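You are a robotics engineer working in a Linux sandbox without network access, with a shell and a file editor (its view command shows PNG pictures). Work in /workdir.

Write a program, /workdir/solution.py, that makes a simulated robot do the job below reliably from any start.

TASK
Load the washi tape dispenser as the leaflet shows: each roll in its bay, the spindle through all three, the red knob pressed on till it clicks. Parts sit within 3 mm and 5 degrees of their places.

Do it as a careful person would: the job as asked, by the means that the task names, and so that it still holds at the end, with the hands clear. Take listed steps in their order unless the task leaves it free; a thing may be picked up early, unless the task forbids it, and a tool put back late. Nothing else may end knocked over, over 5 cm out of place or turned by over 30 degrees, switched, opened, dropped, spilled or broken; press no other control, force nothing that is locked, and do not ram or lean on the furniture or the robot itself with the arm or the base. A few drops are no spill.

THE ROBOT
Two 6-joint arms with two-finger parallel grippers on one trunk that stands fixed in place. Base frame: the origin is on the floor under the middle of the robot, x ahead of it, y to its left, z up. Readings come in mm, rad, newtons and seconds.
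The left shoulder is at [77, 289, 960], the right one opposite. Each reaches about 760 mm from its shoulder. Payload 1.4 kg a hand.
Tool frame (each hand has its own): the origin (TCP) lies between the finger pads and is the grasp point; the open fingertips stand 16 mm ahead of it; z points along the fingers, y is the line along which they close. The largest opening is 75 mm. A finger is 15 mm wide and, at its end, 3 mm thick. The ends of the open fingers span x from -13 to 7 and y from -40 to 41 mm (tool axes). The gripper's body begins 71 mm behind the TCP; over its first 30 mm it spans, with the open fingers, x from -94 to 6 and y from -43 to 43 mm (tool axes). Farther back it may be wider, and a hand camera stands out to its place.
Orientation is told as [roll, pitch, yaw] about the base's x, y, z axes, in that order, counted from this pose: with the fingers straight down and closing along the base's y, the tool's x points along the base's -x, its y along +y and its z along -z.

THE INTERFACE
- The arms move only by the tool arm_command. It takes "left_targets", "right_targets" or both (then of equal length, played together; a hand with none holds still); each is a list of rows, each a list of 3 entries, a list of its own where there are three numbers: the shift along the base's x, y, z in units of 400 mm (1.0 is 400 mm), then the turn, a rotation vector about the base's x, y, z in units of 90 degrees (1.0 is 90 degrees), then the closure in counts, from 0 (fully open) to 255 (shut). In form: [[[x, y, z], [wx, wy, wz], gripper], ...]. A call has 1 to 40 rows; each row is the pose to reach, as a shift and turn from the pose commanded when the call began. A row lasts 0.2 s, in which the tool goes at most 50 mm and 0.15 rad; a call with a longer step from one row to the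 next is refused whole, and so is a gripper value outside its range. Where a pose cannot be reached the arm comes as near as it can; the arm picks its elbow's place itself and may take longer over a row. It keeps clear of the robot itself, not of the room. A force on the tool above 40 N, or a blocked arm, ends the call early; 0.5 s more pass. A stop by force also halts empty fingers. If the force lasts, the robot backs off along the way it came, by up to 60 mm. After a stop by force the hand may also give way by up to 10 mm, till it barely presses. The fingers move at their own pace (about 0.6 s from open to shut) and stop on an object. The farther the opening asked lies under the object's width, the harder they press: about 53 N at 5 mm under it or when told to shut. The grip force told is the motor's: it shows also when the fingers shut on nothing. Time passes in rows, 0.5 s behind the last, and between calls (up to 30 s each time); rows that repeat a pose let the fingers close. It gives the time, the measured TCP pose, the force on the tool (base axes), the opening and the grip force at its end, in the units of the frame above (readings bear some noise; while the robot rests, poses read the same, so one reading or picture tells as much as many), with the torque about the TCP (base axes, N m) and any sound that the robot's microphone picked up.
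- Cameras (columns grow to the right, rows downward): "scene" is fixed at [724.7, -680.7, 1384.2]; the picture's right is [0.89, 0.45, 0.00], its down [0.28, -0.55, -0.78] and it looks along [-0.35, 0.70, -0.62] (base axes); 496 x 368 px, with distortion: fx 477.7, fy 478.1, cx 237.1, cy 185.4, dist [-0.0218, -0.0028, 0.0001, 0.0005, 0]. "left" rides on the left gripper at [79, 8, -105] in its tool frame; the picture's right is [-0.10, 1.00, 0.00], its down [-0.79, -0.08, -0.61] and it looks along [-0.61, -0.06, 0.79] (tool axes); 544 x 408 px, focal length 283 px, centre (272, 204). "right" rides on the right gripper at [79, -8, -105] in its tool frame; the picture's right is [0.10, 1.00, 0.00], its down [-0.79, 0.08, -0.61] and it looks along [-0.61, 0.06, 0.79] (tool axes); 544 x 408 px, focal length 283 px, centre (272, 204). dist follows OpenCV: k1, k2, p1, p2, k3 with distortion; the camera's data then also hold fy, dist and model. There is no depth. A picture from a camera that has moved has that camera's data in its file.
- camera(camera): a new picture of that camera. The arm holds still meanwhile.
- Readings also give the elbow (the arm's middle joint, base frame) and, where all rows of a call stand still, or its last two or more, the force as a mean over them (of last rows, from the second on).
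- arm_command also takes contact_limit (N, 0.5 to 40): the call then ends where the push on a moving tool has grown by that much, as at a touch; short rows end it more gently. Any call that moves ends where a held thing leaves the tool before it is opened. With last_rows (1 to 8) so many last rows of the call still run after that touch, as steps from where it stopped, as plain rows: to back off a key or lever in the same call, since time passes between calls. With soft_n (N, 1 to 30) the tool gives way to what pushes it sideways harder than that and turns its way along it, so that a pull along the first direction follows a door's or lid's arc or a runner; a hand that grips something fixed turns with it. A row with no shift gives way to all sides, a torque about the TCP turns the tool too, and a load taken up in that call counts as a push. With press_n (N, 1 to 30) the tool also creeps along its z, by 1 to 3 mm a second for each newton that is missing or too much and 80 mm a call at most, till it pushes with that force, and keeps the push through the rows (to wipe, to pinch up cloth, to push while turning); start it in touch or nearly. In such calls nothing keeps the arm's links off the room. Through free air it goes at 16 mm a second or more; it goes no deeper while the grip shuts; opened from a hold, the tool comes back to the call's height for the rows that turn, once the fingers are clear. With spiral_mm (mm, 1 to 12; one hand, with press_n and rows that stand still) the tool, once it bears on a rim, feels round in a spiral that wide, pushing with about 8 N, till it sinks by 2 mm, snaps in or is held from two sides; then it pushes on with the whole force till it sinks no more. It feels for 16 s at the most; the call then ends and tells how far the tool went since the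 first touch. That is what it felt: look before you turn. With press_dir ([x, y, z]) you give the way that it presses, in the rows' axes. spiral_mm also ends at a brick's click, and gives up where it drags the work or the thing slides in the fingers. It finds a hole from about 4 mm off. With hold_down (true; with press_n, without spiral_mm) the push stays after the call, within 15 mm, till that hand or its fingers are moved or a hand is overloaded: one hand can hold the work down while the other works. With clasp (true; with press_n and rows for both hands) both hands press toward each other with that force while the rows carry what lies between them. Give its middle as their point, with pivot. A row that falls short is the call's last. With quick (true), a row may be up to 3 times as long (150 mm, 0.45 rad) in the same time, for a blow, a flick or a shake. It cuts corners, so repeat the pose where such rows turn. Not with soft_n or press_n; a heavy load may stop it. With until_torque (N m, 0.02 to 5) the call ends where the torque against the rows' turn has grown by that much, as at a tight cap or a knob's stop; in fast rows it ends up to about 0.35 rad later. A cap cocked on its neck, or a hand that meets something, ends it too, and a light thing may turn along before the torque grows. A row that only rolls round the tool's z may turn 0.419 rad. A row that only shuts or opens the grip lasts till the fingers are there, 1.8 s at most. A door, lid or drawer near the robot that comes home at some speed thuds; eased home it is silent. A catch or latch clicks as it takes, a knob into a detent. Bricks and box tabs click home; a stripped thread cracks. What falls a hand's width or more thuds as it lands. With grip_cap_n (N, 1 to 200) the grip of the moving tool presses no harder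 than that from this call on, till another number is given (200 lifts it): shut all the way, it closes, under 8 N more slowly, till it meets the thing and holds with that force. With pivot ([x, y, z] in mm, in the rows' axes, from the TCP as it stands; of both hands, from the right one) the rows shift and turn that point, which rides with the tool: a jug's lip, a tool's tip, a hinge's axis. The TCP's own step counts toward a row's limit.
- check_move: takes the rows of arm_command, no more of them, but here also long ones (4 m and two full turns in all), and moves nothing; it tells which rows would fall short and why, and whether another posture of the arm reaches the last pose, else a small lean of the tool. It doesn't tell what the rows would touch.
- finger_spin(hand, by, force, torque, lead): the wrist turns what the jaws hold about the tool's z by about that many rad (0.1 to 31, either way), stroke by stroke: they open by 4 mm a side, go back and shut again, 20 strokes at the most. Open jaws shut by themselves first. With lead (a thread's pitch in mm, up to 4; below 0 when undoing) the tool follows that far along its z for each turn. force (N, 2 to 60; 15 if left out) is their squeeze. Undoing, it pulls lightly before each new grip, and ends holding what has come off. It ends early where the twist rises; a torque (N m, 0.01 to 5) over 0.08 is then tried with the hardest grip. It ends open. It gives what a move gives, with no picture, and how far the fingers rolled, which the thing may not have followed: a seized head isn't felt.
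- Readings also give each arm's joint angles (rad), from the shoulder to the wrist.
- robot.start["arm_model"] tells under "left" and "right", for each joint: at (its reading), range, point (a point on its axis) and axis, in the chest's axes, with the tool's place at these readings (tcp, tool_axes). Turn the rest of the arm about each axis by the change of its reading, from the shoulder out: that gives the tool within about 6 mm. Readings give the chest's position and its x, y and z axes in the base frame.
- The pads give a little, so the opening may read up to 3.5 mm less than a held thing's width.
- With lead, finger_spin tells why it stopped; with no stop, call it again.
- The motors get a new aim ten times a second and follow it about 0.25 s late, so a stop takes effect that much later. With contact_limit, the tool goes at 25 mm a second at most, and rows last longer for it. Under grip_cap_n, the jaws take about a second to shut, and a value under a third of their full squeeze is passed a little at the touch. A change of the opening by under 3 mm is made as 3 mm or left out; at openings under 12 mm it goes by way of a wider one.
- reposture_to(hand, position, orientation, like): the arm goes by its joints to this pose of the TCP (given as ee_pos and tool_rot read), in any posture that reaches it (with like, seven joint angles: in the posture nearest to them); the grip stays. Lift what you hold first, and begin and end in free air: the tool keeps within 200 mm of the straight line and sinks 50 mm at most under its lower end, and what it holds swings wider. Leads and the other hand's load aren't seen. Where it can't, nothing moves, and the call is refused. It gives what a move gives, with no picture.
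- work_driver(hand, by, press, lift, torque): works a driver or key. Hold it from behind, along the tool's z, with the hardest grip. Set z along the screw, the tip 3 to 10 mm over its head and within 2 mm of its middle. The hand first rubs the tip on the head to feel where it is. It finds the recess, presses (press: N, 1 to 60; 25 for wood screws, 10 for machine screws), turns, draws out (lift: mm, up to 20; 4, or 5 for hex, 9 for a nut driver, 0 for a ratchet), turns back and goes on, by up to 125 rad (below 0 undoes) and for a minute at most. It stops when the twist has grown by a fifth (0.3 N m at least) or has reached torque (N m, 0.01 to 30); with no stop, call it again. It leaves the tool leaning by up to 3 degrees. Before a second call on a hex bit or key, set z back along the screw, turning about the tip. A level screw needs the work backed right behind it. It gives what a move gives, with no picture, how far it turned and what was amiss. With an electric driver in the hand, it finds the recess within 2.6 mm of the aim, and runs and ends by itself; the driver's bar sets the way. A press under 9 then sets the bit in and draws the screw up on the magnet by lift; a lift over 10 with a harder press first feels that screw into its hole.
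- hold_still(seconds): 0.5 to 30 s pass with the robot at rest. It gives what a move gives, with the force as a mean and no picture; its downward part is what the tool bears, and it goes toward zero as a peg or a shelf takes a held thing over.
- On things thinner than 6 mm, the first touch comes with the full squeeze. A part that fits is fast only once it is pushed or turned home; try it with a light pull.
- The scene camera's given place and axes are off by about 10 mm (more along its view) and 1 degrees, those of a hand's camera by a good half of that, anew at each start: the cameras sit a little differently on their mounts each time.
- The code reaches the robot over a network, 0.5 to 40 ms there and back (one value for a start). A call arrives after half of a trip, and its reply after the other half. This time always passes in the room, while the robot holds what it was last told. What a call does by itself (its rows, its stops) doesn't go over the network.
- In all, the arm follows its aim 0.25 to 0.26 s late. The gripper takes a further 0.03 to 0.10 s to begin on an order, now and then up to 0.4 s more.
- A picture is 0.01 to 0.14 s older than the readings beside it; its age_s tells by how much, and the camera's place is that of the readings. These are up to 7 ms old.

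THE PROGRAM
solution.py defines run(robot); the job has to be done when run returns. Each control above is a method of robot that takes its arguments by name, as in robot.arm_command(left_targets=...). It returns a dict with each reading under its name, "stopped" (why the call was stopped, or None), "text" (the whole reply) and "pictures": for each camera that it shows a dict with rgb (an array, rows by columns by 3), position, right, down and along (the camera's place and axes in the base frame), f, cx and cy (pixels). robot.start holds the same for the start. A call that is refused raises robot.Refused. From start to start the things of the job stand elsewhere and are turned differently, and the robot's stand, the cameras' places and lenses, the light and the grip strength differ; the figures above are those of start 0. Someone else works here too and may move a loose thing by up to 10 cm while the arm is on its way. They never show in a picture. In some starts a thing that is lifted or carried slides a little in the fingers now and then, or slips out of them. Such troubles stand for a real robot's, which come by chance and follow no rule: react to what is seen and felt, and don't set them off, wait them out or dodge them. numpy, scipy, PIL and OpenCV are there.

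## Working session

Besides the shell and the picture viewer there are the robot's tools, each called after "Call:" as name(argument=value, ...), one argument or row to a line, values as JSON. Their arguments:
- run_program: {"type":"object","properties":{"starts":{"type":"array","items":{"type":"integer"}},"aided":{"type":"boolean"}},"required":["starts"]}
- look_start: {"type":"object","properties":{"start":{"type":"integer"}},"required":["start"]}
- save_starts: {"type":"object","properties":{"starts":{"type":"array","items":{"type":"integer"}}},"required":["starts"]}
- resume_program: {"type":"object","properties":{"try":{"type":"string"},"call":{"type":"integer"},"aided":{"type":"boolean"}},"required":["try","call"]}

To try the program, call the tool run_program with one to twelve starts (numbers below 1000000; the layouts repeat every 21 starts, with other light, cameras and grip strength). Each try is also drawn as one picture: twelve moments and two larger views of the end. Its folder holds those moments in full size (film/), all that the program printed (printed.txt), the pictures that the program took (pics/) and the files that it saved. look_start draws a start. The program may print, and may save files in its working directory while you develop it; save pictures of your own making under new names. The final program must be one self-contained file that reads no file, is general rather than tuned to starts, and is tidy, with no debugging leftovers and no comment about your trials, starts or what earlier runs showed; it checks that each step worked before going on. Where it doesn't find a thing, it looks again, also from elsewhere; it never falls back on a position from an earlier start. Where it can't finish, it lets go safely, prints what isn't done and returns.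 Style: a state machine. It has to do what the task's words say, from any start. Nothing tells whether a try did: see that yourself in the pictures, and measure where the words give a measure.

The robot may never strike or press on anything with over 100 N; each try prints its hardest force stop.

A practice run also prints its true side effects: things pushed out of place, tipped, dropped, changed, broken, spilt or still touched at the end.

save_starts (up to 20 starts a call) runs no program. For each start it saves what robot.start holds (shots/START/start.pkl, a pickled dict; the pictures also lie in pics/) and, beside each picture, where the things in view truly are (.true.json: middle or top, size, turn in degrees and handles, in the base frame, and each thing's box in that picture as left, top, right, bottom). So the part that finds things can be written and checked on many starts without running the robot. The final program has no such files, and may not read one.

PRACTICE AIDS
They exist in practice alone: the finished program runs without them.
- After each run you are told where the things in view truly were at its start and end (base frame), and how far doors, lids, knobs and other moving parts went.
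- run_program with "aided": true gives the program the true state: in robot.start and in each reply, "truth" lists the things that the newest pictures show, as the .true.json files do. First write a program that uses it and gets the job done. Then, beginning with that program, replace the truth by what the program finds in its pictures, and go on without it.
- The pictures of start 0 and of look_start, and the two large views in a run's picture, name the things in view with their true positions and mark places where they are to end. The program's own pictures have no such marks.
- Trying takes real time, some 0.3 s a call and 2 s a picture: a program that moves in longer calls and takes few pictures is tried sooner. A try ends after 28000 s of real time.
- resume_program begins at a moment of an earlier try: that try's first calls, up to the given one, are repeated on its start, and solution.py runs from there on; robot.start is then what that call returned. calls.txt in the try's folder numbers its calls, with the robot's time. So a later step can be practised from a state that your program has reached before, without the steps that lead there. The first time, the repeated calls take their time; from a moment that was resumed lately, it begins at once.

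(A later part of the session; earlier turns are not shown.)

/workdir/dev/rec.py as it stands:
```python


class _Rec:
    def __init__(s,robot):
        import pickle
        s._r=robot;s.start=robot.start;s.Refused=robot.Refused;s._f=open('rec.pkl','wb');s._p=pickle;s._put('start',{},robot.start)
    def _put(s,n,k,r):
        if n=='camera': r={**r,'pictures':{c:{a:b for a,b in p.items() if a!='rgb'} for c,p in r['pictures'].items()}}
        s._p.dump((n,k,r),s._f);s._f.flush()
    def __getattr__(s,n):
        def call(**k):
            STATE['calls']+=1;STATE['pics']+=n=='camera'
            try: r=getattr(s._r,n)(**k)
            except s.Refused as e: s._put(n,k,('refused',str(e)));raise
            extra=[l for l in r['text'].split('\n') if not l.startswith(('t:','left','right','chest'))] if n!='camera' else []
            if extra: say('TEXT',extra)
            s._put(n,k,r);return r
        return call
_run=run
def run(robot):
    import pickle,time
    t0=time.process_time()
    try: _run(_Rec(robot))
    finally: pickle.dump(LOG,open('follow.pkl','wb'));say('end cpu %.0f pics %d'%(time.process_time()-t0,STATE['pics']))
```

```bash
        return None if all(map(self.done, self.parts)) else self.choose

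    def recover(self):
        """Get the hands out of harm's way with what they still hold."""
        world = self.world
        for arm in (a for a in self.arms if world.held(a) and not self.holds(a)):
            world.held(arm).origin = None
        pushing = {arm: np.zeros(3) for arm in self.arms if arm.push.any() and world.held(arm) is not self.stand}
        if pushing:
            self.bear(pushing)
        for arm in self.arms:
            thing = world.held(arm)
            short = world.shortfall(thing) if thing in (self.spindle, self.knob) and self.stand in world.known() else np.inf
            if thing is None and arm.closure == 255 and arm.width > 3:
                self.let_go(arm, arm.width)
            elif thing and short < THREADED.get(thing.name, 0):
                self.leave_in_stand(arm)
            elif short < (TRAVEL if thing is self.spindle else PIN_LENGTH + 10):
                back = (TRAVEL if thing is self.spindle else PIN_LENGTH + 10) - short
                self.glide(arm, pose(p=-back * world.pose(thing)[:3, 0]) @ arm.tool(), 2 * GENTLE, free=False)
            height = world.table + 115 - arm.tool()[2, 3]
            if height > 10 or world.held(arm) is self.stand:
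                (self.lift if world.held(arm) else self.withdraw)(arm, max(height, 0))
        return self.search

    def give_up(self):
        """Lay down what a hand holds, and take the hands away."""
        world = self.world
        if any(map(world.held, self.arms)):
            move = world.laying(self.move, self.source if self.move.loads else self.move.end)
            self.lay_down(move)
        for arm in self.arms:
            self.park(arm)


def run(robot):
    Job(robot).run()
E
python - <<'E'
def sub(p,a,b,n=1):
    s=open(p).read();assert s.count(a)>=1,(p,a);open(p,'w').write(s.replace(a,b) if n==0 else s.replace(a,b,n))
p='/workdir/src/g_plan.py'
sub(p,'''    def held(self, arm):''','''    def note_rest(self):
        """The rest is wherever the spindle is seen lying on it."""
        spindle = self.things["spindle"]
        if spindle in self.known() and spindle.parent is None and spindle.origin[2, 3] > REST_HEIGHT - 4:
            M = self.pose(spindle)
            self.rest = pose(about(2, heading(M)), [*apply(M, [[50.5, 0, 0]])[0, :2], self.table])

    def held(self, arm):''')
sub(p,'''    def direct(self, thing, poses):''','''    def places_in_stand(self, thing):
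        """Poses in the stand's frame at which a missing part may be."""
        if thing is self.stand or self.stand.origin is None or not thing.handled:
            return []
        backs = {"spindle": range(0, 80, 8), "knob": (0, 5)}.get(thing.name, [0])
        return [seats(thing.name)[0] @ shift(-back, 0, 0) for back in backs]

    def can_load(self, move):
        """Whether the held part can be loaded as it lies in the fingers, where the stand is now."""
        G = inv(spun(move.thing.origin, inv(move.grip)[:3, 1]))
        return self.loading(move.arm, move.thing, G, self.pose(self.stand), {})[0] > -0.3

    def direct(self, thing, poses):''')
sub(p,'''        """The move changed so that it lays the held thing down at the wanted pose, or near it."""
        arm, thing = move.arm, move.thing
''','''        """The move changed so that it lays the held thing down at the wanted pose, or near it."""
        arm, thing = move.arm, move.thing
        if wanted is None:
            wanted = shift(*self.pose(thing)[:2, 3], self.table) @ resting_poses(thing.name)[0][0]
''')
sub('/workdir/src/e_world.py','''        self.origin = None                  # pose in the parent's frame; None while it is not found
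''','''        self.origin = None                  # pose in the parent's frame; None while it is not found
        self.handled = False
''')
sub('/workdir/src/h_work.py','''        arm.push_point = apply(''','''        thing.handled = True
        arm.push_point = apply(''')
sub('/workdir/src/h_work.py','''# A roll comes down''','''FLEX = 0.68                                 # mm for each newton that the hands press together with
# A roll comes down''')
sub('/workdir/src/i_job.py','''        self.shifts, self.searches''','''        self.backing = None                 # the right hand's grip on the head, while the knob is pressed on
        self.shifts, self.searches''')
E
cat >> dev/dbg.py <<'E'
def note_state(job,state):
    m=job.move;n=state.__name__
    say('== STATE',n,*([m.thing.name,m.arm.hand,round(m.ease,1),'load' if m.loads else m.end[:2,3]] if n=='fetch' else []));checkpoint(job,n)
E
cat > dev/p4.py <<'E'
# simulated planning on all layouts
from lib import *
W=worlds();STATE['out']=open(os.devnull,'w')
def f(M): return '(%d,%d,%d)'%(M[0,3],M[1,3],heading(M)/DEG)
ks=eval(sys.argv[1])
for k in ks:
    E=W[k];T=E.things;t0=time.time();s=f'{k}: {f(E.pose(E.stand))}';sh=Counter()
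    for t in T.values(): t.handled=False
    for step in range(16):
        part=next((p for p in list(T.values())[1:] if not E.loaded(p)),None)
        if part is None: break
        m=E.next_move(part,sh)
        if m is None: s+=' STUCK '+part.name;break
        if m.loads:
            s+=f' {m.thing.name[:3]}:{m.arm.hand[0]}{m.ease:.1f}';E.put(m.thing,E.pose(E.stand)@m.end,(1,1,1),(0,0,0),E.stand)
            if m.thing.name=='knob':
                l,r=E.arms;S=E.pose(E.stand);ql=l.joints(S@m.end@m.grip);b=E.regrip(T['spindle'],[ql]);qr=r.joints(S@b.end@b.grip);s+=' back %.1f'%b.ease
                for a,q,G,sg in((l,ql,m.grip,1),(r,qr,b.grip,-1)):
                    a.q=q;a.reading=a.motor_pose(q);a.push_point=inv(G)[:3,3];s+=' F%.0f room %.2f'%(a.steady_force(S[:3,0]),a.room(q+a.strain(q,25*sg*S[:3,0])))
        else:
            s+=f' [{m.thing.name} {m.arm.hand[0]}{m.ease:.1f} {f(m.end)}]';E.lay(m.thing,m.end,1,.1);sh[m.thing]+=1
    print(s,'%.0fs'%(time.time()-t0),flush=True)
E
cd dev; export OMP_NUM_THREADS=1 OPENBLAS_NUM_THREADS=1; python --version; (python p4.py 'range(0,21,2)' > /tmp/a.txt 2>&1 & python p4.py 'range(1,21,2)' > /tmp/b.txt 2>&1; wait); sort -n /tmp/a.txt /tmp/b.txt
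```

```text
Python 3.13.15
0: (530,-85,-52) [knob l1.7 (360,-60,0)] [stand r1.7 (500,-80,-50)] tea:r1.4 pin:r1.4 yel:l1.5 spi:r1.9 kno:l2.2 back 2.0 F14 room 0.47 F15 room 0.51 17s
1: (496,-37,-38) [knob r1.7 (380,-20,0)] [stand r1.7 (500,-60,-50)] tea:l2.2 pin:l1.5 yel:l1.5 spi:r1.9 kno:l2.2 back 2.0 F14 room 0.45 F15 room 0.50 18s
2: (500,119,-51) [stand l1.7 (500,100,-59)] tea:l2.1 pin:l1.5 yel:l1.5 spi:r1.9 [knob l0.7 (460,20,0)] kno:l2.1 back 1.9 F19 room 0.32 F14 room 0.49 13s
3: (587,23,-60) [knob l1.7 (460,-40,0)] [stand r1.7 (480,80,-50)] tea:l1.4 pin:l1.1 [yellow r0.3 (360,120,0)] yel:l1.5 spi:r1.9 kno:l2.1 back 1.9 F16 room 0.44 F15 room 0.53 21s
4: (548,-23,-58) [knob l1.7 (420,-60,0)] [stand r1.7 (500,-40,-50)] tea:l2.2 pin:l1.5 yel:l1.5 spi:r1.9 kno:l2.2 back 2.0 F15 room 0.44 F15 room 0.49 18s
5: (556,-12,139) [stand r1.5 (520,-20,-149)] [stand l1.7 (520,-20,-59)] tea:l0.9 pin:l1.5 yel:l1.5 spi:r2.0 kno:l1.3 back 2.0 F16 room 0.62 F15 room 0.56 14s
6: (563,-176,-20) [stand r1.7 (520,-180,-59)] tea:r1.4 pin:r1.4 yel:r1.4 spi:r1.8 kno:l2.2 back 2.0 F14 room 0.78 F15 room 0.51 6s
7: (594,85,145) [stand r1.7 (360,220,-149)] [stand l1.7 (360,240,-59)] tea:l0.8 pin:l1.2 yel:l1.5 spi:r1.7 kno:l2.1 back 1.8 F25 room -0.05 F15 room 0.31 8s
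8: (498,41,-55) [stand l1.7 (460,60,-59)] tea:r1.4 pin:r0.9 yel:l1.5 spi:r2.1 kno:l2.2 back 2.0 F18 room 0.42 F16 room 0.45 7s
9: (532,-28,-92) tea:l2.2 pin:l1.5 yel:l1.5 STUCK spindle 6s
10: (568,-90,-2) [yellow l1.7 (460,200,0)] [stand r1.7 (580,-40,-59)] [stand r1.7 (600,40,-80)] tea:l1.9 pin:l1.5 yel:l1.4 spi:r1.8 kno:l2.2 back 1.9 F18 room 0.05 F13 room 0.30 18s
11: (576,-37,-33) [yellow l1.7 (400,-20,0)] [stand r1.7 (500,0,-50)] tea:l1.4 pin:l1.2 yel:l1.5 spi:r1.9 kno:l2.2 back 2.0 F15 room 0.43 F15 room 0.41 15s
12: (549,-66,-41) [stand r1.7 (540,-80,-59)] tea:l1.5 pin:l1.5 yel:l1.5 spi:r1.9 [knob r1.7 (460,-100,0)] kno:l2.0 back 2.0 F15 room 0.72 F15 room 0.48 12s
13: (538,68,40) [stand l1.7 (520,80,14)] [stand r1.7 (500,100,-59)] tea:l0.8 pin:l1.5 yel:l1.5 spi:r1.9 kno:l2.2 back 1.9 F19 room 0.29 F14 room 0.53 12s
14: (533,60,-171) [yellow r1.7 (440,-100,0)] [stand l1.7 (540,40,-59)] tea:l1.5 pin:l1.5 yel:l1.5 STUCK spindle 14s
15: (537,64,134) [stand l1.7 (500,60,150)] [stand l1.7 (500,80,-59)] tea:l0.8 pin:l1.5 yel:l1.5 spi:r2.0 kno:l2.2 back 2.0 F18 room 0.37 F15 room 0.42 12s
16: (497,17,-53) tea:l0.8 pin:l1.5 yel:l1.5 spi:r0.6 [knob r1.7 (480,-80,0)] kno:l1.9 back 2.0 F16 room 0.50 F15 room 0.47 8s
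17: (551,-47,-87) [stand r1.7 (560,-40,-90)] tea:r1.2 pin:l1.4 yel:r2.1 spi:r2.2 kno:l2.2 back 2.0 F18 room 0.05 F16 room 0.33 6s
18: (546,-2,-43) [stand r1.7 (480,80,-50)] tea:l1.7 pin:l1.5 yel:l1.5 spi:r1.9 kno:l2.2 back 1.9 F17 room 0.42 F15 room 0.52 7s
19: (567,49,-48) [stand l1.7 (540,0,-59)] tea:l0.9 pin:l1.2 yel:l1.5 spi:r1.9 kno:l1.7 back 1.9 F18 room 0.50 F15 room 0.53 7s
20: (539,7,-41) [stand r1.7 (520,0,-59)] tea:l0.9 pin:l1.5 yel:l1.5 spi:r1.9 [knob r1.7 (460,-80,0)] kno:l2.0 back 2.0 F18 room 0.54 F15 room 0.49 13s
```

```bash
cd /workdir && ls src dev && wc -l src/* && cat build.sh
```

```text
dev:
__pycache__
a1.py
ba0.py
base.py
c1.pkl
c1.py
c2.py
c3.py
c4.py
c5.py
c6.pkl
c6.py
cal.py
cal1.py
cal2.py
cal3.py
cal4.py
cal_011_start12.pkl
cal_011_start18.pkl
cal_011_start4.pkl
cal_011_start9.pkl
dbg.py
ex1.py
ex2.py
ex3.py
f1.py
k.py
k1.py
keep.py
lay.py
lib.py
models.py
mont.py
o1
o2
p1.py
p2.py
p3.py
p4.py
rec.py
see.py
show.py
state_000.pkl
t1.py
t2.py
tune.py
v1.py
v2.py
v3.py
v4.py
v5.py
v5_0.pkl
v5_1.pkl
v6.py
v7.py
v7_0.pkl
v7_1.pkl
v8.py
vis.py
x1.py
x2.py
x3.py
x4.py

src:
a_geom.py
b_arm.py
c_solid.py
d_view.py
e_world.py
f_scene.py
g_plan.py
h_work.py
i_job.py
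   124 src/a_geom.py
   215 src/b_arm.py
   161 src/c_solid.py
   197 src/d_view.py
   128 src/e_world.py
   260 src/f_scene.py
   445 src/g_plan.py
   224 src/h_work.py
   301 src/i_job.py
  2055 total
#!/bin/bash
# build.sh [final | extra files]
cd /workdir
if [ "$1" = final ]; then cat src/*.py | grep -v '^ *#D ' > solution.py
else (cat src/*.py | sed 's/#D //'; cat dev/dbg.py "$@" dev/rec.py) > solution.py; fi
python -m py_compile solution.py && wc -l solution.py
```

```bash
cd /workdir && cat src/a_geom.py src/b_arm.py
```

```text
from collections import Counter
from dataclasses import dataclass

import cv2
import numpy as np
from scipy.sparse.csgraph import dijkstra
from scipy.spatial import ConvexHull
from scipy.spatial.distance import cdist
from scipy.spatial.transform import Rotation

DEG = np.pi / 180
HANDS = ("left", "right")
UP = np.array([0.0, 0.0, 1.0])
FINGERS_DOWN = np.diag([-1.0, 1.0, -1.0])


# ---------------------------------------------------------------- geometry

def unit(v):
    v = np.asarray(v, float)
    return v / np.linalg.norm(v)


def wrap(angle):
    return (angle + np.pi) % (2 * np.pi) - np.pi


def rot(vector):
    return cv2.Rodrigues(np.asarray(vector, float))[0]


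def rotvec(R):
    return Rotation.from_matrix(R).as_rotvec()


def about(axis, angle):
    """Rotations about axis 0, 1 or 2; the angle may be an array."""
    angle = np.asarray(angle, float)
    i, j = (axis + 1) % 3, (axis + 2) % 3
    R = np.zeros(angle.shape + (3, 3))
    R[..., axis, axis] = 1
    R[..., i, i] = R[..., j, j] = np.cos(angle)
    R[..., j, i] = np.sin(angle)
    R[..., i, j] = -R[..., j, i]
    return R


def pose(R=np.eye(3), p=(0, 0, 0)):
    R, p = np.asarray(R, float), np.asarray(p, float)
    M = np.zeros(np.broadcast_shapes(R.shape[:-2], p.shape[:-1]) + (4, 4))
    M[..., :3, :3], M[..., :3, 3], M[..., 3, 3] = R, p, 1
    return M


def shift(x, y, z):
    return pose(p=(x, y, z))


def inv(M):
    Rt = np.swapaxes(M[..., :3, :3], -1, -2)
    return pose(Rt, -(Rt @ M[..., :3, 3:])[..., 0])


def apply(M, points):
    return np.asarray(points, float) @ np.swapaxes(M[..., :3, :3], -1, -2) + M[..., None, :3, 3]


def twist(d):
    return pose(rot(d[3:]), d[:3])


def untwist(M):
    return np.r_[M[:3, 3], rotvec(M[:3, :3])]


def gap(A, B):
    """Distance and angle between two poses."""
    d = untwist(inv(A) @ B)
    return np.linalg.norm(d[:3]), np.linalg.norm(d[3:])


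def heading(M):
    return np.arctan2(M[..., 1, 0], M[..., 0, 0])


def line(A, B, step, turn=0.1):
    """Poses on the straight way from A (left out) to B."""
    w, d = rotvec(B[:3, :3] @ A[:3, :3].T), B[:3, 3] - A[:3, 3]
    n = max(1, int(np.ceil(max(np.linalg.norm(d) / step, np.linalg.norm(w) / turn))))
    return np.array([pose(rot(w * t) @ A[:3, :3], A[:3, 3] + d * t) for t in np.arange(1, n + 1) / n])


def circle(radius, n, first=0.0, last=None):
    t = np.linspace(first, first + 2 * np.pi if last is None else last, n, endpoint=last is not None)
    return radius * np.c_[np.cos(t), np.sin(t)]


def circling(A, B, radius, nod, turns=2):
    """Poses from A to B that circle round the straight way, while their x nods round it too."""
    t = np.arange(1, 12 * turns + 1) / (12 * turns)
    rounds = np.sqrt(np.sin(np.pi * t).clip(min=0))[:, None] * np.tile(circle(1, 12), (turns, 1))
    return [A @ twist(untwist(inv(A) @ B) * k) @ twist([0, *radius * c, 0, *nod * c]) for k, c in zip(t, rounds)]


def above(tool, height):
    """The tool's pose lifted as steeply as it can be without a shift across the fingers."""
    return pose(p=height * unit(UP - tool[:3, 1] * tool[2, 1])) @ tool


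def between(at, marks, rows):
    """Rows of numbers, interpolated."""
    return np.array([np.interp(at, marks, column) for column in np.transpose(rows)]).T


def spun(M, y):
    """The pose turned about its x till its y lies as near as it can to this direction."""
    z = unit(np.cross(M[:3, 0], y))
    return pose(np.c_[M[:3, 0], np.cross(z, M[:3, 0]), z], M[:3, 3])


def hand_turn(azimuth, tilt, roll=0.0):
    """Tool rotation whose camera faces `azimuth`. A positive tilt lowers the camera's side of the
    hand, a negative one the far side; roll leans the hand about the level line along `azimuth`."""
    return about(2, azimuth) @ about(0, roll) @ about(1, -np.asarray(tilt, float)) @ FINGERS_DOWN


# ---------------------------------------------------------------- arms

ROW = 0.2                                   # seconds
FAST, SLOW, GENTLE = 130.0, 45.0, 14.0      # mm/s


def closure_for(width):
    return int(round(255 * (1 - np.clip(width, 0, 75) / 75)))


class Stopped(Exception):
    """A move ended early."""


class Arm:
    """Kinematics of one arm, its estimated errors and what its joints' friction has shown."""

    JOINTS = [0, 1, 3, 4, 5, 6]
    FRICTION = np.array([3.5, 12.5, 10.5, 10, 6, 5]) * 1e-3     # half the dead band, rad
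    STIFFNESS = np.array([80, 80, 80, 10, 10, 10]) * 1e3        # N mm/rad
    WORKSPACE = shift(500, 0, 750)

    def __init__(self, start, hand):
        model = start["arm_model"][hand]
        self.hand, self.side = hand, 1 if hand == "left" else -1
        chest = pose(np.array(start["chest axes"]).T, start["chest position"])
        point = apply(chest, np.array(model["point"])[self.JOINTS])
        tcp = apply(chest, [model["tcp"]])[0]
        self.limits = np.array(model["range"])[self.JOINTS]
        at = np.array(model["at"])[self.JOINTS]
        self.base = np.r_[point[0, :2], point[1, 2]]
        plane = (point - self.base) @ about(2, -self.side * at[0])
        self.shoulder = plane[1, 0]
        self.upper = np.linalg.norm(plane[2] - plane[1])
        fore = (plane[3] - plane[2]) @ about(1, at[1] + at[2])
        self.fore, self.bend = np.hypot(fore[0], fore[2]), np.arctan2(fore[0], fore[2])
        along = about(1, at[1:4].sum() - np.pi)[:, 2]
        self.neck = (plane[3] - plane[4]) @ along
        wrist = point[3] - about(2, -self.side * at[0]) @ along * self.neck
        self.offset = np.array(model["tool_axes"]) @ chest[:3, :3].T @ (tcp - wrist)

        self.error = np.zeros(18)                           # joint zeros, base, tool
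        self.friction, self.bias = self.FRICTION, np.zeros(6)   # half width and middle of the dead band
        self.push, self.push_point = np.zeros(3), np.zeros(3)   # force in the base's axes, at a point of the tool
        self.closure = 0
        self.read(start)
        self.aim = self.q.copy()
        self.mount = self.given_mount = inv(self.reading) @ picture_pose(start["pictures"][hand])

    def read(self, reply):
        h = self.hand
        R = Rotation.from_euler("xyz", reply[h + "_tool_rot"]).as_matrix() @ FINGERS_DOWN
        self.reading = pose(R, reply[h + "_ee_pos"])
        self.q = self.motor_joints(self.reading)
        self.width = reply[h + "_gripper_width"]
        self.force = np.array(reply[h + "_wrist_force"])

    def links(self, q):
        """Elbow, end of the forearm, wrist and tool pose at these joint angles."""
        q = np.asarray(q)
        yaw, pitch = about(2, -self.side * q[..., 0]), q[..., 1:4].sum(-1) - np.pi

        def leaning(angle):
            return (yaw @ about(1, angle))[..., 2]
        elbow = self.base + yaw[..., 0] * self.shoulder + leaning(q[..., 1]) * self.upper
        end = elbow + leaning(q[..., 1] + q[..., 2] + self.bend) * self.fore
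        wrist = end - leaning(pitch) * self.neck
        R = (yaw @ about(1, pitch) @ about(0, self.side * (q[..., 4] - np.pi / 2))
             @ about(2, self.side * q[..., 5]) @ FINGERS_DOWN)
        return elbow, end, wrist, pose(R, wrist + R @ self.offset)

    def motor_pose(self, q):
        return self.links(q)[3]

    def motor_joints(self, M):
        """Joint angles for tool poses as the motors tell them; beyond reach the elbow is out of range."""
        wrist = M[..., :3, 3] - M[..., :3, :3] @ self.offset - self.base
        yaw = np.arctan2(wrist[..., 1], wrist[..., 0])
        R = about(2, -yaw) @ M[..., :3, :3] @ FINGERS_DOWN
        pitch = np.arctan2(R[..., 0, 2], R[..., 2, 2])
        x = np.hypot(wrist[..., 0], wrist[..., 1]) - self.shoulder + self.neck * np.sin(pitch)
        z = wrist[..., 2] + self.neck * np.cos(pitch)
        c = (x * x + z * z - self.upper ** 2 - self.fore ** 2) / (2 * self.upper * self.fore)
        knee = np.arccos(np.clip(c, -1, 1))
        q2 = np.arctan2(x, z) - np.arctan2(self.fore * np.sin(knee), self.upper + self.fore * np.cos(knee))
        q3 = knee - self.bend - np.maximum(c - 1, 0)
        q5 = np.pi / 2 - self.side * np.arcsin(np.clip(R[..., 1, 2], -1, 1))
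        q6 = self.side * np.arctan2(R[..., 1, 0], R[..., 1, 1])
        return np.stack([-self.side * yaw, q2, q3, wrap(pitch + np.pi - q2 - q3), q5, q6], -1)

    def frames(self, error):
        return self.WORKSPACE @ twist(error[6:12]) @ inv(self.WORKSPACE), twist(error[12:])

    def tool(self, q=None, error=None):
        """Where the hand truly is at these motor angles."""
        error = self.error if error is None else error
        base, tip = self.frames(error)
        return base @ self.motor_pose((self.q if q is None else q) + error[:6]) @ tip

    def joints(self, M):
        base, tip = self.frames(self.error)
        return self.motor_joints(inv(base) @ M @ inv(tip)) - self.error[:6]

    def room(self, q):
        """How far the joints keep from their limits and from the outstretched arm, in rad."""
        low = np.maximum(self.limits[:, 0], [-9, -9, 0.55, -9, 0.3, -9])
        high = np.minimum(self.limits[:, 1], [9, 9, 9, 9, np.pi - 0.3, 9])
        return np.minimum(q - low, high - q).min(-1)

    def jacobian(self, q):
        M = self.motor_pose(q)
        moved = self.motor_pose(q + 1e-5 * np.eye(6))
        return np.c_[moved[:, :3, 3] - M[:3, 3], rotvec(moved[:, :3, :3] @ M[:3, :3].T)].T / 1e-5

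    def strain(self, q, push):
        """How far the commands have to lead the joints for the hand to push with this force."""
        if not push.any():
            return np.zeros(6)
        torque = np.cross(self.motor_pose(q)[:3, :3] @ self.push_point, push)
        return np.r_[push, torque] @ self.jacobian(q) / self.STIFFNESS

    def steady_force(self, direction):
        """The force along this direction that the hand can keep up without seeming blocked."""
        distance, angle = gap(self.reading, self.motor_pose(self.q + self.strain(self.q, direction)))
        return min(100 / distance, 0.34 / angle)

    def timed(self, path):
        """The path from the present posture on, and the length up to each of its points in mm."""
        path = np.vstack([self.q, path])
        steps = np.maximum(np.linalg.norm(np.diff(self.motor_pose(path)[:, :3, 3], axis=0), axis=1),
                           170 * np.abs(np.diff(path, axis=0)).max(1))
        return path, np.r_[0, np.cumsum(steps + 1e-6)]

    def aims(self, path, push):
        """Commands that make the joints follow the path. Each leads its joint by the dead band, and the
        last lies in the middle of the band, where the joint stops creeping. Also tells how each last moved."""
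        at, way, out = self.q, np.zeros(6), []
        for q, force in zip(path, np.linspace(self.push, push, len(path) + 1)[1:]):
            moves = np.abs(q - at) > 5e-4
            way, at = np.where(moves, np.sign(q - at), way), np.where(moves, q, at)
            rest = at + self.bias + self.strain(at, force)
            out.append(rest + way * self.friction)
        self.push = push
        return out + [out[-1]] * 2 + [rest], way

    def learn(self, goal, way, far):
        """Note how far behind their goal the joints came to rest."""
        miss = (goal - self.q).clip(-0.02, 0.02) * np.abs(way)
        self.bias = self.bias + miss * 0.3
        self.friction = (self.friction + way * miss * (0.1 if far else 0.2)).clip(0.5 * self.FRICTION, 1.6 * self.FRICTION)


class Body:
    """Moves the arms by their joints."""

    def __init__(self, robot):
        self.robot = robot
        self.arms = self.left, self.right = [Arm(robot.start, h) for h in HANDS]
        self.heard = ""

    def other(self, arm):
        return self.right if arm is self.left else self.left

    def send(self, aims):
        """Play joint commands, given for one arm or both."""
        count = max(map(len, aims.values()))
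        aims = {arm: np.array([arm.aim, *aims.get(arm, [arm.aim] * count)]) for arm in self.arms}
        steps = np.max([[max(d / 45, w / 0.135) for d, w in map(gap, M[:-1], M[1:])]
                        for M in (arm.motor_pose(a) for arm, a in aims.items())], 0)
        times = np.concatenate([i + np.arange(1, n + 1) / n for i, n in enumerate(steps.astype(int) + 1)])
        for first in range(0, len(times), 40):
            rows, ends = {}, {}
            for arm, a in aims.items():
                q = between(times[first:first + 40], np.arange(len(a)), a)
                M, now = arm.motor_pose(q), arm.motor_pose(arm.aim)
                shifts, turns = (M[:, :3, 3] - now[:3, 3]) / 400, rotvec(M[:, :3, :3] @ now[:3, :3].T) / (np.pi / 2)
                rows[arm.hand + "_targets"] = [[s, w, arm.closure] for s, w in zip(shifts.tolist(), turns.tolist())]
                ends[arm] = q[-1]
            reply = self.robot.arm_command(**rows)
            self.heard += "".join(row for row in reply["text"].splitlines() if row.startswith("heard"))
            for arm in self.arms:
                arm.read(reply)
                arm.aim, arm.push = (arm.q, np.zeros(3)) if reply["stopped"] else (ends[arm], arm.push)
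            if reply["stopped"]:
                raise Stopped(reply["stopped"])

    def follow(self, paths, speed, pushes=None, rows=1, free=True):
        """Take one arm or both along paths of joint angles, at this mean speed in mm/s. The force
        that a hand pushes with changes evenly to its new value. Only free moves are learnt from."""
        timed = {arm: arm.timed(path) for arm, path in paths.items()}
        rows = max(rows, int(max(length[-1] for _, length in timed.values()) / speed / ROW) + 1)
        t = np.arange(1, rows + 1) / rows
        share = t - 0.1 * np.sin(2 * np.pi * t)
        plans = {arm: arm.aims(between(share * length[-1], length, path), (pushes or {}).get(arm, arm.push))
                 for arm, (path, length) in timed.items()}
        self.send({arm: aims for arm, (aims, _) in plans.items()})
        for arm, (path, length) in timed.items():
            #D LOG.append(('follow',arm.hand,path[0],path[-1],arm.q,plans[arm][1],arm.bias.copy(),arm.friction.copy(),length[-1],speed,free,arm.push))
            if free and gap(arm.reading, arm.motor_pose(path[-1]))[0] < 7:
                arm.learn(path[-1], plans[arm][1], length[-1] > 15)

    def bear(self, pushes):
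        """Change the forces that the hands push with, where they are."""
        self.follow({arm: [arm.q] for arm in pushes}, GENTLE, pushes, rows=5, free=False)

    def surge(self, gain):
        """Have both hands push so many times harder for a moment."""
        self.send({arm: arm.aim + np.outer([0.5, 1, 1, 0.5, 0], (gain - 1) * arm.strain(arm.q, arm.push))
                   for arm in self.arms})

    def set_fingers(self, arm, width):
        arm.closure = closure_for(width)
        self.send({arm: [arm.aim] * 2})
```

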